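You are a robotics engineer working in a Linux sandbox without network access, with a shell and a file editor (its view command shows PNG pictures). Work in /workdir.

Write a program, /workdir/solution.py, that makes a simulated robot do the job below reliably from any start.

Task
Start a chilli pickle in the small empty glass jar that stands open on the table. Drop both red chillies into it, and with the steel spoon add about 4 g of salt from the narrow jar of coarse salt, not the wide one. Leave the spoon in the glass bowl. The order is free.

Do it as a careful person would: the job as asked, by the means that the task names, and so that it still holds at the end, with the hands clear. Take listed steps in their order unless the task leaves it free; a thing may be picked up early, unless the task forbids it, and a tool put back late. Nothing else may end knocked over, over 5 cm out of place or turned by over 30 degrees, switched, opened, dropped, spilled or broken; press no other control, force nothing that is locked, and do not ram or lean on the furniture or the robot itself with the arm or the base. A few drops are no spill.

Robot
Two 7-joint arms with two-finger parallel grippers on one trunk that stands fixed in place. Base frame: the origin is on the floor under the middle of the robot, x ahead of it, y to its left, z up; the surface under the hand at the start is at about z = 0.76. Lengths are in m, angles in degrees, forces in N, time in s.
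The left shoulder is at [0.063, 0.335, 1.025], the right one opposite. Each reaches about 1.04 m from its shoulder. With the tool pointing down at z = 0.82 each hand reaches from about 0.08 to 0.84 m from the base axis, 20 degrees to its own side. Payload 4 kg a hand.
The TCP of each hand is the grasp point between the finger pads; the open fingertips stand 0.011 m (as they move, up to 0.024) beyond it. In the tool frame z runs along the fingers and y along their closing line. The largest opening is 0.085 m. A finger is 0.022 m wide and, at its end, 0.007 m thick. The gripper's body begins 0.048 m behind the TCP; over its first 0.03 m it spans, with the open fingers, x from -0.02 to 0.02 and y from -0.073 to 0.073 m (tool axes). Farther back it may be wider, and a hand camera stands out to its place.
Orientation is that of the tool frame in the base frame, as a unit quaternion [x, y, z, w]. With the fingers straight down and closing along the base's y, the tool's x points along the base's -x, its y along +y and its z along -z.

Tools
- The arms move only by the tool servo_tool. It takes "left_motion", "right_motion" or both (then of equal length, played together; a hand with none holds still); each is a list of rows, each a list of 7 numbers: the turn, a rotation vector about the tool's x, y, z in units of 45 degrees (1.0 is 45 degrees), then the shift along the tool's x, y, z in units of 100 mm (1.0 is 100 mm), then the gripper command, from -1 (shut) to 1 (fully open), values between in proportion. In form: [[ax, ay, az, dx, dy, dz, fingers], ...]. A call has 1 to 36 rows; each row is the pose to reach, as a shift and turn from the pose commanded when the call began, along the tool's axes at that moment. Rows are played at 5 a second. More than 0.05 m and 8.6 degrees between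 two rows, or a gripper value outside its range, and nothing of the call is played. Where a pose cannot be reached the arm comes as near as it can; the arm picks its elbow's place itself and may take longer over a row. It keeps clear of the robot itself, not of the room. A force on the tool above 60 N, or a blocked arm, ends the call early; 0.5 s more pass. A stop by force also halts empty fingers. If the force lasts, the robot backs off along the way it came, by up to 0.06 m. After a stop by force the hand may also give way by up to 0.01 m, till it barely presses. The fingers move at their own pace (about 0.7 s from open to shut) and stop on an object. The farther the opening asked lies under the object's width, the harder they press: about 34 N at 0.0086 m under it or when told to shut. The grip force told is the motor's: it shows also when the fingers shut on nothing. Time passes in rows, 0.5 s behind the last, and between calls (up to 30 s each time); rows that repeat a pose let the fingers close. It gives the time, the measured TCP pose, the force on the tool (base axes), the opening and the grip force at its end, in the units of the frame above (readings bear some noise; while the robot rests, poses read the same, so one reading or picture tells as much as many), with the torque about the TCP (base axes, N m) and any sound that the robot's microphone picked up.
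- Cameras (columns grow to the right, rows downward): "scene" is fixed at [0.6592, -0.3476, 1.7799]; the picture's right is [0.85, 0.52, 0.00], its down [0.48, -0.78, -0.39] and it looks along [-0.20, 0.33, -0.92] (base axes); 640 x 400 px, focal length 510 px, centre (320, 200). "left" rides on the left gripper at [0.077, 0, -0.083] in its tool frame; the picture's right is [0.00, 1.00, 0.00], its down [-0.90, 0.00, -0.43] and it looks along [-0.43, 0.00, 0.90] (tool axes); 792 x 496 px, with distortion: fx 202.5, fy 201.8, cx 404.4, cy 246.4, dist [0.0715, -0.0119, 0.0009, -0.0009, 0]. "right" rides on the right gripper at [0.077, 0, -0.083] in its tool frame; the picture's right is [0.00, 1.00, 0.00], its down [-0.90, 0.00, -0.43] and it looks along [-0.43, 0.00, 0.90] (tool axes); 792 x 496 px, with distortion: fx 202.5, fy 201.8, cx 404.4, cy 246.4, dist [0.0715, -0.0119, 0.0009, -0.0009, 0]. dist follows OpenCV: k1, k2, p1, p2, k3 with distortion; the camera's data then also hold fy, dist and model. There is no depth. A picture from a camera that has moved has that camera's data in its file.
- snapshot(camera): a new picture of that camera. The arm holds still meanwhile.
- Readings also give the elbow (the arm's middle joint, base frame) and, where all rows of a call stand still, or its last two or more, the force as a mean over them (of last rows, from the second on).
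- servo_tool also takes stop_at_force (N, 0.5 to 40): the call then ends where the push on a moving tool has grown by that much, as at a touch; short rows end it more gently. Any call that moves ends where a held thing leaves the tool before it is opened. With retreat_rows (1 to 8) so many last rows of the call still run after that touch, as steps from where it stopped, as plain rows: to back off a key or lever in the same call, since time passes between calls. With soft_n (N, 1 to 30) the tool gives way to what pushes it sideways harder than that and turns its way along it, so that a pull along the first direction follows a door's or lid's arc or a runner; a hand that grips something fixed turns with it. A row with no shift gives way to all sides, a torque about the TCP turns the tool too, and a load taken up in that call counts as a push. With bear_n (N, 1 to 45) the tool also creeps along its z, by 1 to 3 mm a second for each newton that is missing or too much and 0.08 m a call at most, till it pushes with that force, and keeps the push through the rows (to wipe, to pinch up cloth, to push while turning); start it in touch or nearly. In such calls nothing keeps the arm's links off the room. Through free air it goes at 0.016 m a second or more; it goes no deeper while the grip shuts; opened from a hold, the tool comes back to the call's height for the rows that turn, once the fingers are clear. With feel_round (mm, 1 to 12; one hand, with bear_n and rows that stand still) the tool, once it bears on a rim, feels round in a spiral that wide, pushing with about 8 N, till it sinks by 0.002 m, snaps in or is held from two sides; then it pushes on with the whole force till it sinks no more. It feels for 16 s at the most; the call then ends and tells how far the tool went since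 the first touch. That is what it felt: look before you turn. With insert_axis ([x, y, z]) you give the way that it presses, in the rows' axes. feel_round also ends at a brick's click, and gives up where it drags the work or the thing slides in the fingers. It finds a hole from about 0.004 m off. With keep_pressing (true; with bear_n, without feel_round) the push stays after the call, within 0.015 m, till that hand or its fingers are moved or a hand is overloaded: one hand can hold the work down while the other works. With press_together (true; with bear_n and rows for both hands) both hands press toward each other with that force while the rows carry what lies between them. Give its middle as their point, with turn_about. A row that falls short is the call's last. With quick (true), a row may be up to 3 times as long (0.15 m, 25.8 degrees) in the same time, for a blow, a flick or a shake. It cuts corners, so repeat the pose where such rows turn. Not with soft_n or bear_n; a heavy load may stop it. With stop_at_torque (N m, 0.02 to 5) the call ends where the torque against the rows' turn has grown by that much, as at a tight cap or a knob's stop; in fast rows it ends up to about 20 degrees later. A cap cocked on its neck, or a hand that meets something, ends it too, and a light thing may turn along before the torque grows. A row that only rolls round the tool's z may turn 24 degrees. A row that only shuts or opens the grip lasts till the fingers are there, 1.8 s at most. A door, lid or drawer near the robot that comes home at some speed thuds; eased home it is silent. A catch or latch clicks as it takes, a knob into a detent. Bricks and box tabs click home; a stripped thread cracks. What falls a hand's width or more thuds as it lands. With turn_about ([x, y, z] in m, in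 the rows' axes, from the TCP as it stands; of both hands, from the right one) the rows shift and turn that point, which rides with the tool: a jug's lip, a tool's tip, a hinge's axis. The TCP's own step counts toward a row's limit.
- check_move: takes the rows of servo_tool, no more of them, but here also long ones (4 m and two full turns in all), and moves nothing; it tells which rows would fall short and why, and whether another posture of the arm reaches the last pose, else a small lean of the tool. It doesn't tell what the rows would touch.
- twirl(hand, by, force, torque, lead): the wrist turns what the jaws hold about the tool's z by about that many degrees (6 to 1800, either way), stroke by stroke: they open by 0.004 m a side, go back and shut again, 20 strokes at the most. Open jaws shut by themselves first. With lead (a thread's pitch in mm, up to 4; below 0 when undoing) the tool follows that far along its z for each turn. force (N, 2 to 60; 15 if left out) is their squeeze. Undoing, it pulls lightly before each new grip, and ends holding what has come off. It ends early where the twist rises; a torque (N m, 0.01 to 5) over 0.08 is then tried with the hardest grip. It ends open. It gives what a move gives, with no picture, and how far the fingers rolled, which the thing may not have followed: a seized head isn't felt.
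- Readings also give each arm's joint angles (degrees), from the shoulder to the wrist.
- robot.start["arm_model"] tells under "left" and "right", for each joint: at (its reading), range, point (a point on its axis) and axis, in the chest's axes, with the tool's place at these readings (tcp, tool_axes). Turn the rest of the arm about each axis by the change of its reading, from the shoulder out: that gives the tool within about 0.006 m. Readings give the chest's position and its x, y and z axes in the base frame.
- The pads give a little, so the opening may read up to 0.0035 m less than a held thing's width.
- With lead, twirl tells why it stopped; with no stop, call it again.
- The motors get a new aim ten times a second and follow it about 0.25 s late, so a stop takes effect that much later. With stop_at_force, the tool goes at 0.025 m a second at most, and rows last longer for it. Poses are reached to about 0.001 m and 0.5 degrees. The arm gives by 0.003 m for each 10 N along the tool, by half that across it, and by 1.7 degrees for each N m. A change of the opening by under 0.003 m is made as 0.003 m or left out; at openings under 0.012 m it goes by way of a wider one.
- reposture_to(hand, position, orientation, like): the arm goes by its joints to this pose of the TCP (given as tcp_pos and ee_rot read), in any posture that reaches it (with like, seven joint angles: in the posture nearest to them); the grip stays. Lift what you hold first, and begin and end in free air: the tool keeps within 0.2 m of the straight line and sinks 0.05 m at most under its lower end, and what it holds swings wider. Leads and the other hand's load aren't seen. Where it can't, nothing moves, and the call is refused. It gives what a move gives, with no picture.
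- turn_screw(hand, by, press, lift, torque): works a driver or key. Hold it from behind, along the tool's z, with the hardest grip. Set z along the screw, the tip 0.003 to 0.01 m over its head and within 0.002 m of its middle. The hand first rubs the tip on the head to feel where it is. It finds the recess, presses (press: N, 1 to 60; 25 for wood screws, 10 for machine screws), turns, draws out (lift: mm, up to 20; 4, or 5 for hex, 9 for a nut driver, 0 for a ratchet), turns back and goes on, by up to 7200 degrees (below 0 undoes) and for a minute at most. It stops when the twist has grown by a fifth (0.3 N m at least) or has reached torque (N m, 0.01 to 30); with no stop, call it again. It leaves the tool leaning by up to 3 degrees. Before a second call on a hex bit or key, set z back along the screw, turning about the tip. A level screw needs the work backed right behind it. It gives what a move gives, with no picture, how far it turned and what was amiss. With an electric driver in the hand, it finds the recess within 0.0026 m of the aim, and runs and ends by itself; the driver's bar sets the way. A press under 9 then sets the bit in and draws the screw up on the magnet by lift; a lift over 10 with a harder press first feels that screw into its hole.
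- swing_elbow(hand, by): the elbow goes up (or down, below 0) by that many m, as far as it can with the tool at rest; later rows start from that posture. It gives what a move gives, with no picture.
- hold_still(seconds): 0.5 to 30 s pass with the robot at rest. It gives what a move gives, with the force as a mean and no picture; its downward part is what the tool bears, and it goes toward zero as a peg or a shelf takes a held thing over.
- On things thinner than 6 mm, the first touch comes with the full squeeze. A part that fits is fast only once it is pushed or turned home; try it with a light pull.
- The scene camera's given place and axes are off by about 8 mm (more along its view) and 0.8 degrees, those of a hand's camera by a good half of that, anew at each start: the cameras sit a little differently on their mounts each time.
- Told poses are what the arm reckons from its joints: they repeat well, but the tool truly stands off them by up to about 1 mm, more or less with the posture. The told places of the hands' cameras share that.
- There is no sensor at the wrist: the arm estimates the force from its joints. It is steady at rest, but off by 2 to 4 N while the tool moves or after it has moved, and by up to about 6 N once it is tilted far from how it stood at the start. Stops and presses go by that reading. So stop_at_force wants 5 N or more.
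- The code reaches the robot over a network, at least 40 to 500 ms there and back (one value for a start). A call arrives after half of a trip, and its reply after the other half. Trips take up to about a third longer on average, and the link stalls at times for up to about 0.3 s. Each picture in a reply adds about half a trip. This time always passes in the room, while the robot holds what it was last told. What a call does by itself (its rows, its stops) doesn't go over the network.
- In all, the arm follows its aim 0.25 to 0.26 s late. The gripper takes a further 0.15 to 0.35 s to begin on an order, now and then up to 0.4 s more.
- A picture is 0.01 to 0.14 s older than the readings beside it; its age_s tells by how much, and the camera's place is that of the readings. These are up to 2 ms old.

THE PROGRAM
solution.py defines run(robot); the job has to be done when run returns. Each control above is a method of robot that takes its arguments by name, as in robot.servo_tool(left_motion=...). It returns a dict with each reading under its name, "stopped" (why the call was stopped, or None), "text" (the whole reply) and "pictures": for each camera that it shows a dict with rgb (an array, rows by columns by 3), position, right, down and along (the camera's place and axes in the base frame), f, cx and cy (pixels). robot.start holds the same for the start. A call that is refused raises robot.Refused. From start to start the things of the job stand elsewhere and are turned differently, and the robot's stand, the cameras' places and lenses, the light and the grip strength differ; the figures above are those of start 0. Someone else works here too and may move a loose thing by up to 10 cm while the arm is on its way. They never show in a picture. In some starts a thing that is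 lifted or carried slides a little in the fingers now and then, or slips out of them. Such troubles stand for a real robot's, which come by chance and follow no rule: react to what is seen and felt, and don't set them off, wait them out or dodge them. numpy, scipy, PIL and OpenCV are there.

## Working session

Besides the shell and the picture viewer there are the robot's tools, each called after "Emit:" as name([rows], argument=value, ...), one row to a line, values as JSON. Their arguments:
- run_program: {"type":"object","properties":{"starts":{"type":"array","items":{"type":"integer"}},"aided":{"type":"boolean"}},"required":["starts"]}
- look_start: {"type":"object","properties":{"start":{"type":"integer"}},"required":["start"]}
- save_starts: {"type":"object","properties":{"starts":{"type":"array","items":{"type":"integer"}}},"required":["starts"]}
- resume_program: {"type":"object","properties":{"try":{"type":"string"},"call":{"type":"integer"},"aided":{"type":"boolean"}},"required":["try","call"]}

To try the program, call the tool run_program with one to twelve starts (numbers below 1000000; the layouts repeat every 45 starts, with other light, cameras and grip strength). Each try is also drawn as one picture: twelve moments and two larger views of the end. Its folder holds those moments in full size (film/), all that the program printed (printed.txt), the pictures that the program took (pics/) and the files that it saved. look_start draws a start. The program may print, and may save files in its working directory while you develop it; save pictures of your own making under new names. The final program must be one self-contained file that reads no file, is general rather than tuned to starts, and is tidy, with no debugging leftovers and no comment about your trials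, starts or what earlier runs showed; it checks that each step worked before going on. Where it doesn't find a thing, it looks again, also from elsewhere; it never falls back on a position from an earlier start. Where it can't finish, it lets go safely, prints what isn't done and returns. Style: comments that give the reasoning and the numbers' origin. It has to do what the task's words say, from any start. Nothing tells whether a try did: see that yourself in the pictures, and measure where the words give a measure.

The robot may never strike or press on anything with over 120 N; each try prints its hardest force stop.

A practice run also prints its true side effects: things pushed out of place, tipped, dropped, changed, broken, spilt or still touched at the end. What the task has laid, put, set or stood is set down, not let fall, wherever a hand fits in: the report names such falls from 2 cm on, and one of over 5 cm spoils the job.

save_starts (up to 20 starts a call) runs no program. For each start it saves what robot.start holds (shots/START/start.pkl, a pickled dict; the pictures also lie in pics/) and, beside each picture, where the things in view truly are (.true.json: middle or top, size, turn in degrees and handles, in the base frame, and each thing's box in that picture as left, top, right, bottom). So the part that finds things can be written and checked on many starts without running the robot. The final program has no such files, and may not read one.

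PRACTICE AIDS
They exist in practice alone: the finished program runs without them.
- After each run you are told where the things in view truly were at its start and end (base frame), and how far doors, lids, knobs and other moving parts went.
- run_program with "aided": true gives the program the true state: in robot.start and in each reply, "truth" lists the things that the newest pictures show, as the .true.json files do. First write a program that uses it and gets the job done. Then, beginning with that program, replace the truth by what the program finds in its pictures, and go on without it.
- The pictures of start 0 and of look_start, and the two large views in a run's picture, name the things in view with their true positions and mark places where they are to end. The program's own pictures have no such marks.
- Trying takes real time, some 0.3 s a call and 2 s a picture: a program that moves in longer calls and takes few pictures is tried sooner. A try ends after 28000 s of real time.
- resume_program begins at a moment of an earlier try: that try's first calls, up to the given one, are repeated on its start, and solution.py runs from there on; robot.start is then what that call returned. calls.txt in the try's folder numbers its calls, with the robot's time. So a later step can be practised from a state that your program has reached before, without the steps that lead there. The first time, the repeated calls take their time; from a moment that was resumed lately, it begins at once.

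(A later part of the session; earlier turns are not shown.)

```bash
cd /workdir && cat src/10_geometry.py src/30_arms.py
```

```text
import itertools

import cv2
import numpy as np
from scipy import ndimage
from scipy.optimize import least_squares, minimize
from scipy.spatial import cKDTree
from scipy.spatial.transform import Rotation

UP = np.array([0.0, 0.0, 1.0])
HANDS = ("left", "right")
OTHER = {"left": "right", "right": "left"}
TABLE = 0.76


def unit(v):
    v = np.asarray(v, float)
    return v / np.linalg.norm(v)


def heading(azimuth, dip=0.0):
    """Unit vector at that azimuth, dip degrees below the level."""
    a, d = np.radians(azimuth), np.radians(dip)
    return np.array([np.cos(a) * np.cos(d), np.sin(a) * np.cos(d), -np.sin(d)])


def azimuth_of(v):
    return float(np.degrees(np.arctan2(v[1], v[0])))


def dip_of(v):
    return float(np.degrees(np.arcsin(np.clip(-unit(v)[2], -1, 1))))


def wrap(degrees):
    return (degrees + 180.0) % 360.0 - 180.0


def turn(axis, degrees):
    return Rotation.from_rotvec(unit(axis) * np.radians(degrees)).as_matrix()


def axes(z, x):
    """Rotation whose third column is z and whose first is as near to x as can be."""
    z = unit(z)
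    x = unit(np.asarray(x, float) - z * np.dot(x, z))
    return np.column_stack([x, np.cross(z, x), z])


def pose(position=(0, 0, 0), rotation=np.eye(3)):
    T = np.eye(4)
    T[:3, :3], T[:3, 3] = rotation, position
    return T


def inverse(T):
    return pose(-T[:3, :3].T @ T[:3, 3], T[:3, :3].T)


def carry(T, points):
    return np.asarray(points, float) @ T[:3, :3].T + T[:3, 3]


def shifted(T, by):
    return pose(T[:3, 3] + by, T[:3, :3])


def swung(T, point, axis, degrees):
    """T turned about the line through point."""
    R = turn(axis, degrees)
    return pose(point + R @ (T[:3, 3] - point), R @ T[:3, :3])


def gap(A, B):
    """Distance (m) and angle (degrees) between two poses."""
    cos = (np.trace(A[:3, :3].T @ B[:3, :3]) - 1) / 2
    return np.linalg.norm(A[:3, 3] - B[:3, 3]), np.degrees(np.arccos(np.clip(cos, -1, 1)))


def line(A, B, step=0.04, swing=7.5):
    """Poses from A (left out) to B, no more than step and swing apart."""
    distance, angle = gap(A, B)
    n = max(1, int(np.ceil(max(distance / step, angle / swing))))
    spin = Rotation.from_matrix(A[:3, :3].T @ B[:3, :3]).as_rotvec()
    return [pose(A[:3, 3] + (B[:3, 3] - A[:3, 3]) * k / n,
                 A[:3, :3] @ Rotation.from_rotvec(spin * k / n).as_matrix()) for k in range(1, n + 1)]


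def route(poses, step=0.04, swing=7.5):
    return [T for A, B in zip(poses, poses[1:]) for T in line(A, B, step, swing)]


def circle(centre, radius, normal=UP, n=72):
    R = axes(normal, [0.36, 0.8, 0.48])
    t = np.arange(n) * 2 * np.pi / n
    return np.asarray(centre) + radius * (np.outer(np.cos(t), R[:, 0]) + np.outer(np.sin(t), R[:, 1]))


# ---------------------------------------------------------------- the arms and what is in their way

class Arm:
    """Kinematics of one arm from the told model. Every method works on a batch of postures."""

    def __init__(self, start, hand):
        model, chest = start["arm_model"][hand], np.array(start["chest position"])
        self.zero, self.limits = np.radians(model["at"]), np.radians(model["range"])
        self.points = np.array(model["point"]) + chest
        self.axes = np.array([unit(a) for a in model["axis"]])
        self.shoulder = self.points[1]
        self.tool = pose(np.array(model["tcp"]) + chest,
                         Rotation.from_matrix(np.array(model["tool_axes"]).T).as_matrix())
        self.twists = np.zeros((7, 4, 4))
        for twist, axis, point in zip(self.twists, self.axes, self.points):
            twist[:3, :3] = np.cross(axis, np.eye(3)).T
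            twist[:3, 3] = -np.cross(axis, point)

    def forward(self, q):
        """Tool pose, and a point and the direction of each joint axis."""
        t = (q - self.zero)[..., None, None]
        links = np.eye(4) + np.sin(t) * self.twists + (1 - np.cos(t)) * (self.twists @ self.twists)
        for i in range(1, 7):
            links[..., i, :, :] = links[..., i - 1, :, :] @ links[..., i, :, :]
        R = links[..., :3, :3]
        return (links[..., 6, :, :] @ self.tool, (R @ self.points[..., None])[..., 0] + links[..., :3, 3],
                (R @ self.axes[..., None])[..., 0])

    def approach(self, q, goal, rounds, frozen=()):
        """Least joint motion toward the goals, which is also how the robot follows its rows.
        Returns the postures and how far they fall short (m; a radian counts as 0.3 m)."""
        for k in range(rounds + 1):
            T, points, directions = self.forward(q)
            spin = Rotation.from_matrix(goal[:, :3, :3] @ T[:, :3, :3].transpose(0, 2, 1)).as_rotvec()
            error = np.hstack([goal[:, :3, 3] - T[:, :3, 3], 0.3 * spin])
            if k == rounds:
                return q, np.linalg.norm(error, axis=1)
            J = np.concatenate([np.cross(directions, T[:, None, :3, 3] - points), 0.3 * directions], 2)
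            J[:, list(frozen)] = 0
            step = (J @ np.linalg.solve(J.transpose(0, 2, 1) @ J + 1e-4 * np.eye(6), error[..., None]))[..., 0]
            step *= np.minimum(1, 0.4 / (np.abs(step).max(1, keepdims=True) + 1e-9))
            q = np.clip(q + step, *self.limits.T)

    def follow(self, q, paths):
        """Postures and shortfalls along paths of tool poses; short paths wait at their end."""
        postures, shortfalls = [], []
        for k in range(max(map(len, paths))):
            q, short = self.approach(q, np.array([p[min(k, len(p) - 1)] for p in paths]), 3)
            postures.append(q)
            shortfalls.append(short)
        return np.stack(postures, 1), np.stack(shortfalls, 1)

    def upright(self, goals):
        """For each goal the two postures with the elbow on top: wrist bent one way or the other."""
        goals = np.repeat(np.array(goals), 2, 0)
        upper, fore, hand = 0.421, 0.314, 0.31          # link lengths, from the told model
        wrist = goals[:, :3, 3] - hand * goals[:, :3, 2] - self.shoulder
        span = np.clip(np.linalg.norm(wrist, axis=1), 0.25, 0.73)
        q = np.zeros((len(goals), 7))
        q[:, 0] = -np.arctan2(wrist[:, 1], wrist[:, 0])
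        q[:, 1] = (np.arctan2(np.hypot(wrist[:, 0], wrist[:, 1]), wrist[:, 2])
                   - np.arccos((upper ** 2 + span ** 2 - fore ** 2) / (2 * upper * span)))
        q[:, 3] = np.arccos((span ** 2 - upper ** 2 - fore ** 2) / (2 * upper * fore))
        # The three wrist joints are Euler angles about their axes as they stand at zero.
        T, _, directions = self.forward(q)
        z, y = directions[:, 4], directions[:, 5]
        y = y - z * np.sum(y * z, 1, keepdims=True)
        B = np.stack([np.cross(y, z), y, z], 2)
        rest = B.transpose(0, 2, 1) @ goals[:, :3, :3] @ T[:, :3, :3].transpose(0, 2, 1) @ B
        side = np.tile([1.0, -1.0], len(goals) // 2)
        q[:, 4] = np.arctan2(side * rest[:, 1, 2], side * rest[:, 0, 2])
        q[:, 5] = side * np.arccos(np.clip(rest[:, 2, 2], -1, 1))
        q[:, 6] = np.arctan2(side * rest[:, 2, 1], -side * rest[:, 2, 0]) * np.sign(np.sum(z * directions[:, 6], 1))
        return self.approach(np.clip(q, *self.limits.T), goals, 6)[0]

    def strain(self, q):
        """Cost of a posture: joints near their ends, the arm nearly stretched, the elbow swung aside."""
        room = np.degrees(np.minimum(q - self.limits[:, 0], self.limits[:, 1] - q))
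        stretched = np.maximum(0, 30 - np.degrees(q[..., 3])) / 20
        return np.sum((np.maximum(0, 14 - room) / 8) ** 2, -1) + stretched ** 2 + (q[..., 2] / 1.3) ** 2

    def balls(self, q, opening, load):
        """The arm, the hand and its load as balls (x, y, z, radius). The hand's are measured from
        side views: fingers, knuckles, body, the camera, the boxes beside and behind it."""
        half = opening / 2
        hand = [(0, s * y, z, r) for s in (-1, 1) for y, z, r in
                ((half + 0.004, 0.005, 0.011), (half + 0.012, -0.02, 0.014), (0.03 + 0.55 * half, -0.055, 0.02))]
        hand += [(0, 0, -0.078, 0.028), (0, 0, -0.125, 0.039), (0, 0, -0.18, 0.038), (0, 0, -0.24, 0.041),
                 (0.082, 0, -0.097, 0.026), (-0.04, 0, -0.098, 0.022),
                 (0.065, 0.025, -0.152, 0.027), (0.065, -0.025, -0.152, 0.027)]
        hand = np.array(hand + list(load))
        T, points, _ = self.forward(q)
        centres = hand[:, :3] @ np.swapaxes(T[..., :3, :3], -1, -2) + T[..., None, :3, 3]
        shoulder, elbow, wrist = (points[..., i:i + 1, :] for i in (1, 3, 5))
        share = np.array([[0.25], [0.5], [0.75], [1.0]])
        centres = np.concatenate([centres, elbow + share * (wrist - elbow), shoulder + share * (elbow - shoulder)], -2)
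        radii = np.concatenate([hand[:, 3], [0.05, 0.05, 0.05, 0.056, 0.055, 0.055, 0.055, 0.062]])
        return np.concatenate([centres, np.broadcast_to(radii[:, None], centres.shape[:-1] + (1,))], -1)


class Room:
    """What stands on the table: a height map of everything that hides the cloth, and the glass
    things, which hide nothing, as upright cylinders (x, y, radius, top)."""
    UNSEEN = TABLE + 0.125      # where the cloth was not seen, something as tall as the jars may stand

    def __init__(self):
        self.grid = Grid((0.1, -0.8), (1.3, 0.8), 0.005)
        self.heights = np.full(self.grid.shape, self.UNSEEN)
        self.cloth = self.heights == TABLE          # where bare cloth was seen
        self.glass = {}

    def survey(self, pictures):
        """Where two pictures show the same piece of cloth, both lines of sight to it are free.
        The map holds the highest point that no such line passes through."""
        fine = Grid((0.1, -0.8), (1.3, 0.8), 0.0025)
        points = fine.points(TABLE)
        flats, usable = [], []
        for p in pictures:
            flat = blur(p.sample(np.log(p.rgb[..., 1].astype(np.float32) + 12), points), 1.3)
            flats.append(flat - blur(flat, 5))
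            usable.append(p.shows(points) & (p.grain(points) < 0.006))
        cloth = np.zeros((len(pictures),) + fine.shape, np.float32)
        for a, b in itertools.combinations(range(len(pictures)), 2):
            alike = 2 * blur(flats[a] * flats[b], 3) / (blur(flats[a] ** 2 + flats[b] ** 2, 3) + 0.0004)
            same = cv2.morphologyEx(np.uint8((alike > 0.75) & usable[a] & usable[b]), cv2.MORPH_OPEN, np.ones((7, 7)))
            cloth[[a, b]] += same
        levels = np.arange(TABLE + 0.01, self.UNSEEN, 0.01)
        solid = np.ones((len(levels),) + self.grid.shape, bool)
        for layer, z in zip(solid, levels):
            for p, seen in zip(pictures, cloth):
                cells = fine.cell(p.eye + (self.grid.points(z) - p.eye) * (p.eye[2] - TABLE) / (p.eye[2] - z))
                layer &= cv2.remap(seen, np.float32(cells[..., 1]), np.float32(cells[..., 0]), cv2.INTER_NEAREST) == 0
        # What floats was only hidden: a thing stands on the table, and overhangs its foot by 15 mm at most.
        solid = ndimage.binary_opening(solid, np.ones((1, 3, 3)))
        standing = solid & ndimage.maximum_filter(np.logical_and.accumulate(solid), (1, 7, 7))
        self.heights = np.max(np.where(standing, levels[:, None, None] + 0.005, TABLE), 0)
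        self.cloth = self.heights == TABLE

    def clear(self, centre, radius):
        self.heights[np.linalg.norm(self.grid.points(0)[..., :2] - centre[:2], axis=-1) < radius] = TABLE

    def open_up(self, centre, radius):
        """Round a small thing on open cloth, what counts as unseen is the air beyond the table's edge."""
        parts = ndimage.label(self.heights > TABLE)[0]
        unseen = np.isin(parts, parts[self.heights > self.UNSEEN - 0.005])
        self.heights[unseen & (np.linalg.norm(self.grid.points(0)[..., :2] - centre[:2], axis=-1) < radius)] = TABLE

    def height(self, points):
        cells = np.rint(self.grid.cell(points)).astype(int)
        return self.heights[tuple(np.clip(cells[..., k], 0, self.grid.shape[k] - 1) for k in (0, 1))]

    def crowding(self, balls, margin, skip=()):
        """How deep (m) the balls, grown by margin, reach into things, at the worst."""
        centres, radii = balls[..., :3], balls[..., 3] + margin
        worst = np.zeros(radii.shape)
        low = centres[..., 2] - radii < self.UNSEEN
        c, r = centres[low], radii[low]
        deep = np.zeros(len(r))
        underside = np.vstack([-UP, circle(-0.55 * UP, 0.83, n=8)])
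        for direction in underside:
            points = c + r[:, None] * direction
            top = self.height(points)
            deep = np.maximum(deep, np.where(top > TABLE, top, TABLE - margin - 0.006) - points[:, 2])
        deep = np.minimum(deep, 0.012)          # the map is coarse and errs on the tall side
        for name, (x, y, radius, top) in self.glass.items():
            if name not in skip:
                outside = np.hypot(c[:, 0] - x, c[:, 1] - y) - radius
                above = c[:, 2] - top
                away = np.where(np.maximum(outside, above) > 0,
                                np.hypot(np.maximum(outside, 0), np.maximum(above, 0)), np.maximum(outside, above))
                deep = np.maximum(deep, r - away)
        worst[low] = deep
        return worst


class GiveUp(Exception):
    """A step cannot be done; the text says why."""


class Hands:
    """The robot: its readings, its pictures, and moves that are checked against the model first."""

    def __init__(self, robot):
        self.robot, self.now = robot, robot.start
        self.arms = {h: Arm(robot.start, h) for h in HANDS}
        self.aim = {h: self.tool(h) for h in HANDS}
        self.grip = {h: 1.0 for h in HANDS}
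        self.load = {h: [] for h in HANDS}
        self.mounts = {name: np.zeros(6) for name in HANDS}
        self.room = Room()
        self.stop = None            # why the last move was stopped

    def tool(self, hand):
        return pose(self.now[hand + "_tcp_pos"], Rotation.from_quat(self.now[hand + "_ee_rot"]).as_matrix())

    def joints(self, hand):
        return np.radians(self.now[hand + "_joint angles"])

    def opening(self, hand):
        return self.now[hand + "_gripper_width"]

    def picture(self, camera, reply=None):
        reply = reply or self.robot.snapshot(camera=camera)
        return Picture(reply["pictures"][camera], self.mounts[camera], camera, self.tool(camera), self.opening(camera))

    def play(self, hand, path, opening=None, **options):
        """Runs the tool through these poses. Returns whether it got to the last one."""
        if opening is not None:
            self.grip[hand] = float(np.clip(opening / 0.0425 - 1, -1, 1))
        for first in range(0, len(path), 36):
            part = path[first:first + 36]
            steps = [inverse(self.aim[hand]) @ T for T in part]
            rows = [[*map(float, Rotation.from_matrix(S[:3, :3]).as_rotvec() / (np.pi / 4)),
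                     *map(float, S[:3, 3] / 0.1), self.grip[hand]] for S in steps]
            self.now = self.robot.servo_tool(**{hand + "_motion": rows}, **options)
            self.stop = self.now["stopped"]
            if "blocked" in (self.stop or ""):      # the arm swings back to where it was stopped
                self.now = self.robot.hold_still(seconds=1.0)
            distance, angle = gap(part[-1], self.tool(hand))
            while not self.stop and (distance > 0.003 or angle > 1.5):      # near full stretch the arm settles slowly
                DEBUG('   LATE', hand, round(distance, 4), round(angle, 1), self.now['time_s'])
                self.now, before = self.robot.hold_still(seconds=0.5), distance + 0.002 * angle
                distance, angle = gap(part[-1], self.tool(hand))
                if distance + 0.002 * angle > before - 0.0005:
                    break
            # Rows count from the commanded pose, which becomes the measured one after a stop.
            self.aim[hand] = part[-1] if not self.stop and distance < 0.003 and angle < 1.5 else self.tool(hand)
            if self.stop or distance > 0.008 or angle > 3:
                return False
        return True

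    def move(self, hand, *poses, step=0.04, swing=7.5, **options):
        return self.play(hand, route([self.aim[hand], *poses], step, swing), **options)

    def fingers(self, hand, opening):
        """A row that only works the fingers lasts till they are there."""
        self.play(hand, [self.aim[hand]], opening)
        return self.opening(hand)

    def clearance(self, hand, balls, skip=()):
        """For each way, how near (m) the hand and the forearm come to the rest of the robot."""
        other = OTHER[hand]
        # The arms' own posts and the mast between them, as seen in the scene picture.
        fixed = [(x, y, z, 0.05) for x, y in ((0.06, 0.33), (0.06, -0.33), (-0.02, 0)) for z in (0.8, 0.88, 0.96)]
        fixed = np.array(fixed + [(-0.02, 0, z, 0.04) for z in np.arange(1.04, 1.6, 0.08)])
        if other not in skip:
            fixed = np.vstack([fixed, self.arms[other].balls(self.joints(other), self.opening(other), self.load[other])])
        flat = balls[..., :-4, :].reshape(-1, 4)
        apart = np.sqrt(np.maximum(np.sum(flat[:, :3] ** 2, 1)[:, None] + np.sum(fixed[:, :3] ** 2, 1)
                                   - 2 * flat[:, :3] @ fixed[:, :3].T, 0)) - flat[:, 3:] - fixed[:, 3]
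        return apart.min(1).reshape(len(balls), -1).min(1)

    def costs(self, hand, postures, shortfalls, opening, skip):
        """One number for each way through these postures; over 100 it must not be taken."""
        arm = self.arms[hand]
        balls = arm.balls(postures, opening, self.load[hand])
        apart = self.clearance(hand, balls, skip)
        deep = self.room.crowding(balls, 0.012, skip).max(1)
        jerk = np.degrees(np.abs(np.diff(postures, axis=1, prepend=postures[:, :1]))).max((1, 2))
        return (arm.strain(postures).max(1) + arm.strain(postures[:, -1]) + 1000 * (shortfalls.max(1) > 0.003)
                + np.sum((deep / 0.003) ** 2, 1) + 200 * (deep.max(1) > 0.0121)
                + (np.maximum(0, 0.02 - apart) / 0.003) ** 2 + (np.maximum(0, jerk - 18) / 10) ** 2)

    def rank(self, hand, options, opening=None, skip=()):
        """options are (penalty, key poses). Tries each from the elbow-up postures at its first pose;
        returns (cost, index, posture) of those that can be done, best first."""
        arm = self.arms[hand]
        starts = arm.upright([keys[0] for _, keys in options])
        paths = [[keys[0]] + route(keys, 0.04, 12) for _, keys in options for _ in range(2)]
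        cost = self.costs(hand, *arm.follow(starts, paths), opening or self.opening(hand), skip)
        total = cost + np.repeat([penalty for penalty, _ in options], 2)
        return [(total[k], k // 2, starts[k]) for k in np.argsort(total) if cost[k] < 100]

    def reach(self, hand, options, opening=None, skip=(), steady=False, step=0.045, swing=8.0):
        """Brings the tool to the first pose of the best option and returns that option's index.
        Ways there are straight or by the joints, and arched more or less; steady allows only
        straight ones, which keep a load level."""
        arm, here, q = self.arms[hand], self.aim[hand], self.joints(hand)
        width = opening or self.opening(hand)
        ranked = self.rank(hand, options, opening, skip)
        if not ranked:
            raise GiveUp("the %s hand has no clear way to the place" % hand)
        ways = []
        for _, index, goal in ranked[:10]:
            first = options[index][1][0]
            shapes = [line(here, first, 0.02, 4)]
            if not steady:
                shapes.append(list(arm.forward(np.linspace(q, goal, 40)[1:-1])[0]) + [first])
            for shape, arch in itertools.product(shapes, (0, 0.06, 0.13)):
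                rise = arch * np.minimum(1, 5 * np.minimum(s := np.linspace(0, 1, len(shape) + 1)[1:], 1 - s))
                ways.append((index, thin([here] + [shifted(T, UP * z) for T, z in zip(shape, rise)], step, swing)))
        postures, shortfalls = arm.follow(np.tile(q, (len(ways), 1)), [way for _, way in ways])
        # What the hand is bound for (skip) is kept clear of on the way, unless the hand starts from it.
        cost, careful = (self.costs(hand, postures, shortfalls, width, s) for s in (skip, set(skip) & set(HANDS)))
        # With the elbow raised on arrival, what comes after depends only on which way the wrist is bent.
        after = {(index, goal[5] > 0): total for total, index, goal in ranked}
        total = np.minimum(careful, 500) + 1000 * (cost >= 100) + [
            after.get((index, end[5] > 0), 1000) + 0.03 * len(way) for (index, way), end in zip(ways, postures[:, -1])]
        index, way = ways[int(np.argmin(total))]
        if total.min() < (1000 if steady else ranked[0][0] + 12):
            if not self.play(hand, way, opening):
                raise GiveUp("the %s hand did not get through" % hand)
            self.raise_elbow(hand)
            if steady or self.can(hand, options[index][1], skip):
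                return index
        elif steady:
            raise GiveUp("the %s hand has no level way to the place" % hand)
        self.change_posture(hand, options[ranked[0][1]][1][0], ranked[0][2], opening)
        return ranked[0][1]

    def can(self, hand, keys, skip=()):
        """Whether the tool can go through these poses from the present posture."""
        way = self.arms[hand].follow(self.joints(hand)[None], [route([self.aim[hand], *keys], 0.04, 12)])
        return self.costs(hand, *way, self.opening(hand), skip)[0] < 100

    def raise_elbow(self, hand):
        """Following the tool lets the elbow drift aside, and the more so the further it has drifted."""
        arm = self.arms[hand]
        elbows = arm.forward(np.vstack([arm.upright([self.aim[hand]])[0], self.joints(hand)]))[1][:, 3]
        if elbows[0, 2] - elbows[1, 2] > 0.015:
            self.now = self.robot.swing_elbow(hand=hand, by=float(elbows[0, 2] - elbows[1, 2]))
            DEBUG('   elbow', hand, (elbows[0] - elbows[1]).round(3), np.degrees(self.joints(hand)).round(), gap(self.aim[hand], self.tool(hand)), self.now['time_s'])

    def change_posture(self, hand, target, goal, opening):
        """Goes by the joints, high above everything, where following the tool ends in a bad posture."""
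        arm = self.arms[hand]
        raised, high = (shifted(T, UP * max(0, 1.05 - T[2, 3])) for T in (self.aim[hand], target))
        first, like = arm.follow(np.array([self.joints(hand), goal]), [line(self.aim[hand], raised), line(target, high)])[0][:, -1]
        way = np.vstack([np.linspace(self.joints(hand), first, 5), np.linspace(first, like, 25)])
        if self.clearance(hand, arm.balls(way[None], self.opening(hand), self.load[hand]))[0] < 0:
            raise GiveUp("the %s arm has no room to change its posture" % hand)
        if raised[2, 3] > self.aim[hand][2, 3] + 0.01:
            self.move(hand, raised)
        try:
            self.now = self.robot.reposture_to(
                hand=hand, position=high[:3, 3].tolist(), like=np.degrees(like).tolist(),
                orientation=Rotation.from_matrix(high[:3, :3]).as_quat().tolist())
        except self.robot.Refused as refusal:
            raise GiveUp("the %s arm cannot change its posture (%s)" % (hand, refusal))
        self.aim[hand] = self.tool(hand)
        if not self.move(hand, target, opening=opening):
            raise GiveUp("the %s hand did not get through" % hand)


def thin(poses, step, swing):
    """As few rows as step and swing allow along these poses (the first is left out)."""
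    fine = route(poses, step / 4, swing / 4)
    rows, last = [], poses[0]
    for T, following in zip(fine, fine[1:]):
        distance, angle = gap(last, following)
        if distance > step or angle > swing:
            rows.append(last := T)
    return rows + [poses[-1]]
```

```bash
cd /workdir && sed -n 1,270p src/70_salt.py
```

```text
# ---------------------------------------------------------------- the salt

SALT_WANTED = 4.0
SPOON_BALLS = [(0, 0, z, 0.008) for z in (0.06, 0.08, 0.1)] + [(-0.004, 0, z, 0.017) for z in (0.128, 0.153)]
JAR_TILT = 75               # the salt heaps at about 45 degrees, so it gathers at the low wall and stays in
JAR_ROLL = 50               # about the jar's axis, which brings the left camera over its mouth
UPRIGHT, DRAWN_BACK, JUST_SHORT, OVER_SPOON = range(4)      # the jar's poses at the place of scooping
SHOW = (0.018, 0.006, -10)  # where in the salt jar's mouth the spoon is shown to the left camera
GRAMS_PER_DEPTH = 500       # each mm that the spoon goes further into the heap loads half a gram


def spoon_at(place, azimuth, dip, roll=0.0):
    """Pose of the spoon with its tip at that place."""
    R = axes(heading(azimuth, dip), UP) @ turn([0, 0, 1], roll)
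    return pose(place - R @ SPOON_TIP, R)


def spoon_in_jar(jar, depth, low, slant, roll=0.0):
    """Pose of the spoon in the tilted jar: its tip so deep under the rim and so far from the axis
    toward the low wall, its handle steeper than the axis by slant."""
    axis = jar[:3, 2]
    down = -unit(UP - axis * axis[2])
    return spoon_at(jar[:3, 3] - depth * axis + low * down, azimuth_of(-axis), dip_of(-axis) + slant, roll)


def from_behind(spoon):
    """The right hand looks with its camera on top, rolls, and takes the handle's last 40 mm by its flat
    faces. It closes 2 mm high and 1.5 degrees flatter, so it lifts the spoon and doesn't lever it on the rim."""
    in_line = spoon @ pose((0.002, 0, 0.017), turn([0, 1, 0], 1.5))
    grip = in_line @ BY_THE_FACES
    return [shifted(back(in_line, 0.075), 0.02 * UP), back(grip, 0.05), grip, shifted(back(grip, 0.01), 0.09 * UP)]


class Salter(Worker):
    """The salt lies 90 mm down in a jar with a mouth of 56 mm, where a spoon can't be levelled. So the
    left hand tilts that jar toward the spoon in the right hand."""

    def __init__(self, robot):
        super().__init__(robot)
        self.salt = 0.0             # grams in the pickle jar
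        self.spooned = 0.0          # grams that were seen on the spoon on their way there
        self.bare = None            # picture of its floor without salt and its place then; () if none was to be had
        self.heap = 0.0655          # depth under the tilted jar's rim at which the spoon meets salt
        self.home = None            # pose in which the salt jar stood
        self.slide = np.zeros(3)    # from there to where it left the table
        self.station = None         # its poses for scooping
        self.jar_fit = 0.34         # least score at which the jar is taken as seen in the hand
        self.spoon = None           # pose of the spoon in the glass bowl, as long as that is known

    # -- the spoon

    def see_spoon(self, pictures):
        spoon, fit = find_leaning_spoon(pictures, self.place("glass bowl"))
        self.spoon = spoon if fit > 0.22 else None
        for along in (0, 0.03) * (fit > 0.22):
            self.room.clear(carry(spoon, (0, 0, along)), 0.035)
        return self.spoon is not None

    def look_for_spoon(self):
        """The free hands look into the glass bowl, then again from elsewhere."""
        for hand in HANDS:
            self.rise(hand)
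        for more, dip in ((0, 50), (35, 35)):
            pictures = []
            for hand in (h for h in HANDS if not self.held[h]):
                pictures.append(self.look_at(hand, "glass bowl", more * (1 if hand == "right" else -1), dip))
                if self.see_spoon(pictures):
                    return
                self.rest(hand)
        raise GiveUp("the spoon is not to be seen in the glass bowl")

    def spoon_still_there(self, hand):
        """A last look before the fingers go to the handle."""
        picture = self.still_there("glass bowl", hand)
        if not picture:
            self.spoon = None
            self.find_again("glass bowl", hand)
        return bool(picture) and self.see_spoon([picture])

    def turn_spoon(self, turns):
        """The left hand pinches the handle from above and turns the spoon round in its bowl by one
        of these (penalty, degrees)."""
        def keys(by, dip, side, swing):
            outward = azimuth_of(-self.spoon[:3, 2])
            z = heading(outward, dip)
            grip = pose(carry(self.spoon, (0, 0, 0.029)) - 0.014 * z, axes(z, side * heading(outward, dip - 90)))
            steps = np.linspace(0, by, 1 + int(np.ceil(abs(by) / swing)))
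            arc = [swung(shifted(grip, 0.012 * UP), self.places["glass bowl"], UP, step) for step in steps]
            view = shifted(back(grip, 0.08), 0.02 * UP - 0.07 * heading(outward) * (side > 0))     # the bowl clear of the fingers
            return [view, back(grip, 0.06), grip, *arc, shifted(arc[-1], -0.0115 * UP), shifted(back(arc[-1], 0.05), 0.04 * UP)]

        ways = [(penalty + abs(dip - 70) / 10 + (side < 0), (by, dip, side))
                for penalty, by in turns for dip in (50, 60, 70, 85, 105) for side in (1, -1)]
        index = self.go_best("left", [(p, keys(*way, 30)) for p, way in ways], opening=0.085, skip=("glass bowl",))
        planned = self.spoon
        if not self.spoon_still_there("left") or gap(planned, self.spoon)[0] > 0.025:
            return
        _, over, grip, *arc, down, away = keys(*ways[index][1], 7.5)
        spoon, self.spoon = self.spoon, None
        self.go("left", over, opening=0.036, step=0.015)
        self.go("left", grip, step=0.015)
        self.grasp("left", "spoon", (0.009, 0.016), inverse(grip) @ spoon, [])
        self.go("left", arc[0], step=0.006)
        self.go("left", *arc[1:], swing=8)
        self.go("left", down, step=0.004)
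        self.release("left", 0.036)
        self.go("left", away)
        self.spoon = swung(spoon, self.places["glass bowl"], UP, ways[index][1][0])

    def take_spoon(self):
        """The scoop needs the spoon in line with the right hand. Where its handle points away from
        that hand, the left one turns it first."""
        for _ in range(7):
            if self.spoon is None:
                self.look_for_spoon()
            bowl = self.places["glass bowl"]
            off = wrap(azimuth_of(self.arms["right"].shoulder - bowl) - azimuth_of(-self.spoon[:3, 2]))
            turns = [0] + [wrap(off + more) for more in range(-45, 46, 15)]
            options = [(abs(wrap(by - off)) / 15, from_behind(swung(self.spoon, bowl, UP, by))) for by in turns]
            ranked = self.rank("right", options, 0.036, ("glass bowl", "left"))
            if not ranked:
                raise GiveUp("the right hand cannot get at the spoon")
            costs = {turns[index]: cost for cost, index, _ in ranked[::-1]}
            if costs.get(0, np.inf) > ranked[0][0] + 8:
                good = sorted(costs, key=costs.get)[:3]
                whole = [(costs[by] + abs(by + more) / 90, by + more) for by in good for more in (0, -360 * np.sign(by))]
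                partly = [(30 + abs(by) * (1 - part) / 4, part * by) for _, by in whole[:2] for part in (0.35, 0.6)]
                self.make_way("right", bowl)
                self.turn_spoon(whole + partly)
                continue
            self.make_way("left", bowl)
            planned = self.spoon
            self.go_best("right", [(0, from_behind(planned))], opening=0.036, skip=("glass bowl",))
            if self.spoon_still_there("right") and gap(planned, self.spoon)[0] < 0.025:
                spoon, self.spoon = self.spoon, None
                _, near, grip, up = from_behind(spoon)
                self.go("right", near, grip, step=0.015, swing=8.2)
                self.grasp("right", "spoon", (0.0008, 0.004), pose((0, 0, -0.017)) @ inverse(BY_THE_FACES), SPOON_BALLS)
                self.on_spoon = 0.0
                return self.go("right", up, step=0.02)
        raise GiveUp("the spoon could not be taken")

    def make_way(self, hand, place):
        if np.linalg.norm(self.aim[hand][:3, 3] - place) < 0.27 and gap(self.aim[hand], REST[hand])[0] > 0.01:
            self.rest(hand)

    def see_held_spoon(self, picture):
        """The handle slides and turns between the pads now and then. Returns whether they still have
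        25 mm of it, and it still lies along them."""
        for more in (0, 12, -12, 24, -24):
            guess = swung(self.in_hand["right"], np.array([0, 0, 0.01]), [0, 1, 0], more)
            seen, fit = fit_held_spoon(picture, self.tool("right"), guess)
            if fit > (0.3 if more else 0.22):
                self.hold("right", seen)
                break
        held = self.in_hand["right"]
        return held[2, 3] < 0 and abs(carry(held, (0, 0, 0.025))[0]) < 0.009 and held[2, 2] > np.cos(np.radians(13))

    def show_spoon(self):
        """The right camera cannot see the spoon past its own finger, so the free left hand looks at it."""
        self.rise("right")
        self.go_best("right", [(0, [self.holding("right", spoon_at(np.array([0.64, 0.03, 1.0]), 75, 5))])])
        self.rise("left")
        return all([self.see_held_spoon(picture) for picture in self.look_from([("left", (0.60, 0.04, 1.07), -10, 45)])])

    def lay_spoon_down(self):
        """Leans the spoon in the glass bowl, 1 mm over where it will rest and with its tip 4 mm short of
        the far wall, so that it doesn't push the bowl."""
        def options(bowl):
            toward = azimuth_of(self.arms["right"].shoulder - bowl)
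            rests = leaning(bowl, np.array([[toward + more, 0, SPOON_OVERHANG + 0.004, 0.001] for more in range(-45, 46, 15)]))
            grips = [self.holding("right", rest) for rest in rests]
            return [(abs(k - 3), [shifted(back(grip, 0.01), 0.09 * UP), shifted(grip, 0.015 * UP), grip, back(grip, 0.055),
                                  from_behind(rest)[0]]) for k, (grip, rest) in enumerate(zip(grips, rests))]

        self.show_spoon()
        self.rest("left")
        index, _ = self.come_to("right", "glass bowl", options, skip=("glass bowl",))
        _, near, grip, *away = options(self.places["glass bowl"])[index][1]
        self.go("right", near, step=0.02)
        self.go("right", grip, step=0.005)
        self.release("right", 0.036)
        self.go("right", *away, step=0.025, swing=8.2)
        self.spoon_still_there("right")

    # -- the salt jar

    def slide_for(self, rim, azimuth):
        """Beyond 0.9 m the shoulder can barely lift the full jar, so that is first drawn in along the
        table. None where something stands in the way."""
        ray = (rim - self.arms["left"].shoulder) * [1, 1, 0]
        slide = -max(0, np.linalg.norm(ray) - 0.895) / (unit(ray) @ heading(azimuth)) * heading(azimuth)
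        foot = np.array([[[*(rim + slide)[:2], TABLE + 0.04, 0.04]]])
        return None if slide.any() and self.room.crowding(foot, 0.005, ("salt jar",)).max() > 0 else slide

    def take_salt_jar(self):
        """From the side and low down, near its centre of mass, where the 3.5 N of its weight cannot
        turn it between the pads. The palm stays just clear of the glass. Where it can, the hand comes
        from a little higher, where its camera sees the rim against the salt."""
        def options(rim):
            toward = azimuth_of(rim - self.arms["left"].shoulder)
            found = []
            for more, dip, rise in itertools.product(range(-60, 61, 12), (20, 26), (0.0, 0.05)):
                short, slide = 0.002 if dip == 20 else 0.0055, self.slide_for(rim, toward + more)
                grip = pose([*rim[:2], TABLE + 0.052] - short * heading(toward + more), axes(heading(toward + more, dip), UP))
                drawn = shifted(grip, 0.002 * UP + (0 if slide is None else slide))
                held = inverse(pose([*rim[:2], TABLE + JAR_HEIGHT], axes(UP, grip[:3, 2]))) @ grip
                found.append((abs(more) / 25 + (dip - 20) / 2 - rise * 40 + 20 * (slide is None),
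                              [shifted(back(grip, 0.095), (0.015 + rise) * UP), shifted(back(grip, 0.055), rise / 2 * UP),
                               grip, drawn, shifted(drawn, 0.14 * UP), *[jar @ held for jar in self.station_at(0.62, 0.18, 0)]]))
            return found

        self.rise("left")
        index, _ = self.come_to("left", "salt jar", options, closer=1, opening=0.085, skip=("salt jar",))
        _, near, grip, drawn, up, *_ = options(self.places["salt jar"])[index][1]
        self.go("left", near, grip, step=0.015)
        self.home = pose([*self.places["salt jar"][:2], TABLE + JAR_HEIGHT], axes(UP, grip[:3, 2]))
        self.slide = (drawn - grip)[:3, 3] * [1, 1, 0]
        self.grasp("left", "salt jar", (0.069, 0.079), inverse(grip) @ self.home, [(0, 0, -0.085, 0.04), (0, 0, -0.03, 0.04)])
        self.station = None
        self.room.glass.pop("salt jar", None)
        self.go("left", *line(grip, drawn, 0.012), up, step=0.02)

    def see_held_jar(self):
        """Whether the jar shows where it should be in the hand. In poor light the score is lower
        throughout, so the same low score is not doubted twice."""
        seen, fit = fit_held_jar(self.picture("left"), self.in_hand["left"])
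        if fit < self.jar_fit or abs(self.opening("left") - self.width["left"]) > 0.004:
            self.jar_fit = min(self.jar_fit, max(0.85 * fit, 0.24))
            return False
        self.hold("left", seen)
        return True

    def jar_sits_well(self):
        """A jar that has slid far would lead the spoon's handle against the left camera."""
        if not self.see_held_jar():
            return False
        camera = carry(inverse(self.in_hand["left"]), (0.077, 0, -0.083))
        DEBUG('   camera in jar frame', camera.round(4))
        return camera[0] < -0.035 and camera[2] < 0.05

    def jar_stage(self):
        return int(np.argmin([np.dot(gap(self.aim["left"], self.holding("left", jar)), (1, 0.003)) for jar in self.station]))

    def move_jar(self, stage):
        """Along the station's poses, from the one that the jar is nearest to."""
        keys, now = [self.holding("left", jar) for jar in self.station], self.jar_stage()
        way = keys[now + 1:stage + 1] if stage > now else keys[stage:now][::-1]
        self.go("left", *way or [keys[stage]], step=0.02, swing=6)

    def part_hands(self):
        """The jar draws back from the spoon, which first comes to the middle of its mouth."""
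        if self.held["left"] and self.station and self.jar_stage() > DRAWN_BACK:
            if self.held["right"] and gap(self.aim["right"], *self.in_jar(self.station[-1], SHOW))[0] > 0.005:
                self.go("right", *self.in_jar(self.station[-1], SHOW), step=0.01, swing=5)
            self.move_jar(DRAWN_BACK)

    def put_salt_jar_back(self):
        """To the place and the turn that it had. It is lowered till the table takes it: the last 8 mm
        by feel, or the last 90 where it may hang lower in the hand than it did."""
        def over(height):
            return self.holding("left", shifted(self.home, self.slide + height * UP))

        if self.station:
            self.move_jar(UPRIGHT)
            self.station = None
            self.go_best("left", [(0, [over(0.15)])], steady=True)
        sure = self.see_held_jar()
```

```bash
cd /workdir && sed -n 270,500p src/70_salt.py; cat dev/t.py dev/debug.py dev/build.sh
```

```text
        sure = self.see_held_jar()
        self.go("left", over(0.09), step=0.025)
        if sure:
            self.go("left", over(0.025), step=0.025)
            self.see_held_jar()
            self.go("left", over(0.006), step=0.008)
        self.move("left", over(-0.002), step=0.002 if sure else 0.004, stop_at_force=8)
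        DEBUG('   set down', sure, self.now['stopped'], (self.tool('left') @ self.in_hand['left'])[:3, 3] - self.home[:3, 3], self.now['left_contact_force'])
        if np.linalg.norm(self.slide) > 0.005:
            grazing = shifted(self.tool("left"), 0.0015 * UP)
            self.move("left", grazing, shifted(grazing, -self.slide), shifted(self.tool("left"), -self.slide), step=0.012)
        place = carry(self.tool("left"), self.in_hand["left"][:3, 3])
        self.release("left", 0.085)
        self.trails["salt jar"] = [np.array([*self.home[:2, 3], place[2]])]
        self.note("salt jar", place)
        here = self.aim["left"]
        self.go("left", back(here, 0.055), shifted(back(here, 0.095), 0.065 * UP), step=0.02)
        self.still_there("salt jar", "left")

    # -- scooping

    def station_at(self, x, y, more):
        """Poses of the jar at a place for scooping: upright, tilted but drawn back, and in two steps
        pushed over the spoon. It tilts toward the right hand."""
        middle = np.array([x, y, 1.01])
        forward = azimuth_of(middle - self.arms["left"].shoulder) + more
        upright = pose(middle + 0.06 * UP, axes(UP, heading(forward)))
        tilted = swung(upright, middle, heading(forward), JAR_TILT)
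        tilted = swung(tilted, middle, tilted[:3, 2], -JAR_ROLL)
        away = 0.13 * heading(forward + 90)
        return shifted(upright, away), shifted(tilted, away), back(tilted, 0.027), tilted

    def in_jar(self, jar, *keys):
        return [self.holding("right", spoon_in_jar(jar, *key)) for key in keys]

    def scoop_keys(self, jar, depth):
        """The tip slides along the low wall, 4 mm over the glass, and rises out of the heap."""
        return self.in_jar(jar, (0.045, 0.016, 15), (0.058, 0.0295, 15), (depth, 0.0295, 15),
                           (depth - 0.002, 0.012, 0), (0.068, -0.004, -10), SHOW)

    def shed_keys(self, jar, roll):
        return self.in_jar(jar, (0.068, 0, -5), (0.068, 0, -5, -roll), (0.068, 0, -5), SHOW)

    def work_keys(self, jar):
        return self.in_jar(jar, SHOW) + self.scoop_keys(jar, 0.08) + self.shed_keys(jar, 60)

    def go_to_station(self):
        """The place where both arms move most freely, and that leaves the pickle jar clear."""
        stations = [self.station_at(*at) for at in itertools.product((0.54, 0.62, 0.70), (0.08, 0.16, 0.24), (-15, 0, 15))]
        target = self.places["empty jar"]
        costs = np.array([50.0 * max(0, 0.2 - np.linalg.norm((jars[1][:3, 3] - target)[:2])) for jars in stations])
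        for hand, options in (("left", [[self.holding("left", jar) for jar in jars] for jars in stations]),
                              ("right", [self.work_keys(jars[-1]) for jars in stations])):
            paths = [route([self.aim[hand]] + keys, 0.04, 12) for keys in options]
            postures = self.arms[hand].follow(np.tile(self.joints(hand), (len(paths), 1)), paths)
            costs += self.costs(hand, *postures, self.opening(hand), HANDS)
        DEBUG('   stations', np.sort(costs)[:6].round(1), stations[np.argmin(costs)][-1][:3, 3].round(2), round(azimuth_of(stations[np.argmin(costs)][0][:3, 0])))
        if costs.min() >= 100:
            raise GiveUp("the two hands have no place to work together")
        self.station = stations[np.argmin(costs)]
        self.go("left", *[self.holding("left", jar) for jar in self.station[:2]], swing=6)

    def bring_spoon(self):
        """The spoon waits where the jar's mouth will come. The jar stops just short of it, where the left
        camera sees the spoon's point. Returns whether the spoon still lies well in the hand."""
        keys = self.work_keys(self.station[-1])
        if not self.can("right", keys):
            self.go_best("right", [(0, [REST["right"] @ BY_THE_FACES] + keys)])
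        self.go("right", keys[0])
        self.raise_elbow("right")
        self.move_jar(JUST_SHORT)
        if not self.see_held_spoon(self.picture("left")):
            return False
        self.go("right", *self.in_jar(self.station[-1], SHOW))
        self.move_jar(OVER_SPOON)
        return True

    def weigh_by_eye(self, heaped):
        picture = self.picture("left")
        self.see_held_spoon(picture)
        grams = salt_on_spoon(picture, self.tool("right") @ self.in_hand["right"], heaped)
        DEBUG('   LOAD', heaped, round(grams, 2), self.now['time_s'])
        return grams

    def fill_spoon(self, least, most):
        """Scoops deeper while there is too little, and tips some back while there is too much. A spoon
        rolled by 42 degrees keeps about 3 g, at 54 next to nothing."""
        jar, aim = self.station[-1], (least + most) / 2 if most < 2 else 0.85 * most
        load, roll = self.weigh_by_eye(False), 0
        for remaining in range(10)[::-1]:
            if load < least and remaining > 1:
                depth = float(np.clip(self.heap + (aim - load / 2) / GRAMS_PER_DEPTH, 0.061, 0.081))
                keys = self.scoop_keys(jar, depth)
                way = route([self.aim["right"]] + keys[:2], 0.012, 6) + route(keys[1:5], 0.006, 5) + line(*keys[4:], 0.012)
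                if not self.play("right", way):
                    self.feel("right", False)
                    self.go("right", *keys[3:], step=0.006, swing=5)
                before, load, roll = load, self.weigh_by_eye(True), 0
                self.heap = depth - (load - before / 2) / GRAMS_PER_DEPTH + 0.001 * (load < before + 0.1)
                DEBUG('   scooped', round(depth, 4), 'heap', round(self.heap, 4))
            elif load > most:
                roll = max(roll + 3, np.interp(aim, (0.4, 1.5, 3.0, 4.0), (51, 47, 42, 38))) if remaining else 70
                self.go("right", *self.shed_keys(jar, roll), step=0.017, swing=7.5)
                load = self.weigh_by_eye(False)
                DEBUG('   shed', roll)
            else:
                break
        self.on_spoon = load

    # -- into the pickle jar

    def dump_options(self, rim):
        """The spoon first tips its point up, so that the salt rolls back to its middle. Then it goes down into
        the jar as it tips forward, its point 7 mm from the far wall and its handle 4 mm over the near rim: the
        grains slide off 30 to 60 mm deep. From the rim's height they would hit the floor hard enough to jolt
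        the jar along. Rows: the tip's place ahead of, left of and over the mouth's middle; dip; roll."""
        found = []
        toward = azimuth_of(rim - self.arms["right"].shoulder)
        for more, steep, lifted in itertools.product(range(-15, 76, 15), (52, 44, 36), (-16, -6, 5)):
            half, full = (0.003 - 0.0605 * np.tan(np.radians(dip)) for dip in (15 + steep / 2, steep))
            rows = ((0.06, 0.03, 0.125 - 0.003 * lifted, lifted, 0), (0.06, 0.03, 0.11, 5, 0), (0.022, 0, 0.013, 7, 0),
                    (0.024, 0, -0.005, 15, 0), (0.025, 0, -0.018, 23, 0), (0.029, 0, -0.032, 30, 0),
                    (0.030, 0, half, 15 + steep / 2, 0), (0.030, 0, full, steep, 0),
                    (0.025, 0, full + 0.015, steep, -35), (0.023, 0, full + 0.018, steep, -70), (0.018, 0, 0.03, steep, -70))
            level = axes(UP, heading(toward + more))
            keys = [spoon_at(rim + level @ place, toward + more, dip, roll) for *place, dip, roll in rows]
            found.append((abs(more - 40) / 25 + (52 - steep) / 3 + (lifted + 16) / 3, [self.holding("right", key) for key in keys]))
        return found

    def empty_spoon(self):
        index, _ = self.come_to("right", "empty jar", self.dump_options, closer=1, skip=("empty jar",),
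                                steady=True, step=0.025, swing=5)
        _, _, over, *inside, out = self.dump_options(self.places["empty jar"])[index][1]
        self.trails.setdefault("empty jar", [self.places["empty jar"]])
        self.go("right", *line(self.aim["right"], over, 0.02), *route([over] + inside, 0.022, 8.2), *line(inside[-1], out, 0.02), swing=8.3)
        load, self.on_spoon = self.on_spoon, 0.0
        self.salt, self.spooned = self.salt + load, self.spooned + load
        self.count_salt()
        DEBUG('   SALT load %.2f spooned %.2f total %.2f' % (load, self.spooned, self.salt), self.now['time_s'])

    def top_views(self, rim):
        """Poses from which the right camera sees the jar's whole floor through its mouth, past the fingers."""
        toward = azimuth_of(rim - self.arms["right"].shoulder)
        mount = inverse(self.pictures[1].tool) @ self.pictures[1].place()
        found = []
        for more, (dip, roll), side, z in itertools.product(range(-30, 61, 15), ((33, 62), (42, 70)), (-1, 1), (1.0, 1.04, 1.09)):
            R = axes(heading(toward + more, dip), UP) @ turn([0, 0, 1], side * roll)
            eye = np.array([*rim[:2], z]) - 0.012 * heading(toward + more)
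            found.append((abs(more - 20) / 30 + (z - 1) * 60, [pose(eye - R @ mount[:3, 3], R)]))
        return found

    def look_into_jar(self, views):
        """A picture of the pickle jar's floor and the jar's place, or () where the camera cannot be brought
        over it. From more than 22 mm off its axis the neck hides part of the floor."""
        for _ in range(3):
            try:
                self.go_best("right", views(self.places["empty jar"]), steady=True)
            except GiveUp:
                break
            TAG('count')
            picture = self.view("right")
            place, score = find_vessel([picture], "empty jar", self.places["empty jar"], 0.04)
            DEBUG('   top view', place.round(4), round(score, 2), TRUTH('empty jar'))
            if score < 0.35:
                self.find_again("empty jar", "right")
                continue
            self.note("empty jar", place)
            if np.linalg.norm((picture.eye - place)[:2]) < 0.022:
                return picture, place
        return ()

    def count_salt(self):
        """Corrects the estimate by a count in the jar, seen just as its bare floor was. The count is twice as
        exact as the guess on the spoon, but less so where the jar has shifted to other cloth. It is never let
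        stray far from that guess, so that one which misses grains cannot go on asking for more."""
        if not self.bare:
            return
        bare, stood = self.bare
        seen = self.look_into_jar(lambda rim: [(0, [shifted(bare.tool, rim - stood)])])
        if seen:
            counted, trust = salt_in_jar(seen[0], bare, seen[1]), np.interp(np.linalg.norm(seen[1] - stood), (0.005, 0.05), (0.85, 0))
            DEBUG('   counted %.2f trust %.2f' % (counted, trust))
            self.salt = float(np.clip(self.salt + trust * (counted - self.salt), 0.7 * self.spooned, 1.5 * self.spooned))

    def add_salt(self):
        """Salt can't be taken out again, and the amount on the spoon is known less well than that in the
        jar. So the first spoonful is a little short, and smaller ones make up for what is counted."""
        self.place("empty jar"), self.place("salt jar")
        for _ in range(40):
            self.part_hands()
            missing = SALT_WANTED - self.salt
            if missing < 0.4:
                return
            if not self.held["right"]:
                self.return_salt_jar()
                self.take_spoon()
                if not self.show_spoon():
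                    self.lay_spoon_down()
            elif self.on_spoon:
                self.empty_spoon()
            elif not self.held["left"]:
                self.rest("right")
                self.take_salt_jar()
            elif not self.jar_sits_well():
                self.return_salt_jar()
            elif not self.station:
                self.go_to_station()
            elif self.bare is None:
                self.bare = self.look_into_jar(self.top_views)
            elif self.bring_spoon():
                self.fill_spoon(0.65 * missing if missing > 2.5 else max(missing - 0.35, 0.15), 0.9 * missing + 0.25)
            else:
                self.return_salt_jar()
                self.lay_spoon_down()
        raise GiveUp("only about %.1f g are in the jar" % self.salt)

    def return_salt_jar(self):
        if self.held["left"] == "salt jar":
            self.part_hands()
            self.rest("right")
            self.put_salt_jar_back()
            self.rise("left")

    def return_spoon(self):
        if self.held["right"] == "spoon":
            self.lay_spoon_down()
        if self.spoon is None:
            self.look_for_spoon()
import sys
exec(open('/workdir/dev/devlib.py').read()); exec(open('/workdir/dev/mock.py').read()); exec(open(sys.argv[1]).read())
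import traceback
if os.environ.get('Q'): DEBUG=lambda *a:print(*a) if a[0]=='STEP' and os.environ['Q']=='2' else None
if os.environ.get('V'):
    _p=Hands.play
    def _play(self,hand,path,*a,**k):
        r=_p(self,hand,path,*a,**k); T=self.tool(hand)
        print('     play',hand,len(path),T[:3,3].round(2),round(azimuth_of(T[:3,2])),round(dip_of(T[:3,2])),np.degrees(self.joints(hand)).round().astype(int).tolist(),[f.name for f in traceback.extract_stack()][2:5]); return r
    Hands.play=_play
for n in map(int,sys.argv[2:]):
    r=ROBOT=MockRobot(n); t=time.time(); print('== start',n)
    try: run(r)
    except GiveUp as e: print('GIVEUP',e, traceback.extract_tb(e.__traceback__)[1].lineno,[f.name for f in traceback.extract_tb(e.__traceback__)])
    print('t',r.t.__round__(),'reposes',r.reposes,'pics',r.pics,'cpu',round(time.time()-t,1))

import pickle as _pickle
_last = {}
def DEBUG(*a):
    np.set_printoptions(suppress=True, linewidth=200)
    with open('log.txt', 'a') as f: print(*a, file=f)
def TRUTH(name):
    return [t['centre'] for t in _last.get('truth') or [] if t['name'] == name]
def _picture(self, camera, reply=None, _plain=Hands.picture):
    import sys
    reply = reply or self.robot.snapshot(camera=camera)
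    p = _plain(self, camera, reply); _last['truth'] = reply.get('truth'); n = _last['n'] = _last.get('n', -1) + 1
    chain = []; f = sys._getframe(1)
    while f and len(chain) < 4: chain.append(f.f_code.co_name); f = f.f_back
    meta = dict(name=camera, told=p.told, mount=p.mount.copy(), opening=p.opening, tools={h: self.tool(h) for h in HANDS}, in_hand=dict(getattr(self, 'in_hand', {})),
                load=dict(self.load), places=dict(getattr(self, 'places', {})), truth=_last['truth'], chain=chain, tag=_last.pop('tag', ''), time=self.now['time_s'])
    _last.setdefault('metas', []).append(meta)
    with open('metas.pkl', 'wb') as f: _pickle.dump(_last['metas'], f)
    DEBUG('      pic', n, camera, self.now['time_s'], meta['tag'], chain[:3])
    return p
Hands.picture = _picture
def TAG(t): _last['tag'] = t
class _Logged:
    def __init__(s, robot, hands): s.r, s.h, s.start, s.Refused = robot, hands, robot.start, robot.Refused
    def __getattr__(s, name):
        def call(**k):
            import sys
            r = getattr(s.r, name)(**k)
            if name != 'snapshot':
                hs = [h for h in HANDS if h + '_motion' in k or k.get('hand') == h] or HANDS
                chain = []; f = sys._getframe(1)
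                while f and len(chain) < 6: chain.append(f.f_code.co_name); f = f.f_back
                with open('moves.txt', 'a') as f:
                    print(r['time_s'], name, [c for c in chain if c not in ('play', 'move', 'go')][:3], *[(h, len(k.get(h + '_motion', [])), r[h + '_tcp_pos'], np.round(r[h + '_joint angles']).astype(int).tolist(), r[h + '_gripper_width'], r[h + '_contact_force']) for h in hs],
                          r['stopped'], [l for l in r['text'].split('\n') if not l.startswith(('left_', 'right_', 'time_s', 'chest', 'truth'))], file=f)
            return r
        return call
def _init(self, robot, _plain=Hands.__init__): _plain(self, _Logged(robot, self))
Hands.__init__ = _init
#!/bin/bash
# build.sh [exp file] : solution.py = src/*.py + debug + experiment
cd /workdir; cat src/*.py dev/debug.py $1 > solution.py; python3 -m py_compile solution.py && wc -l solution.py
```

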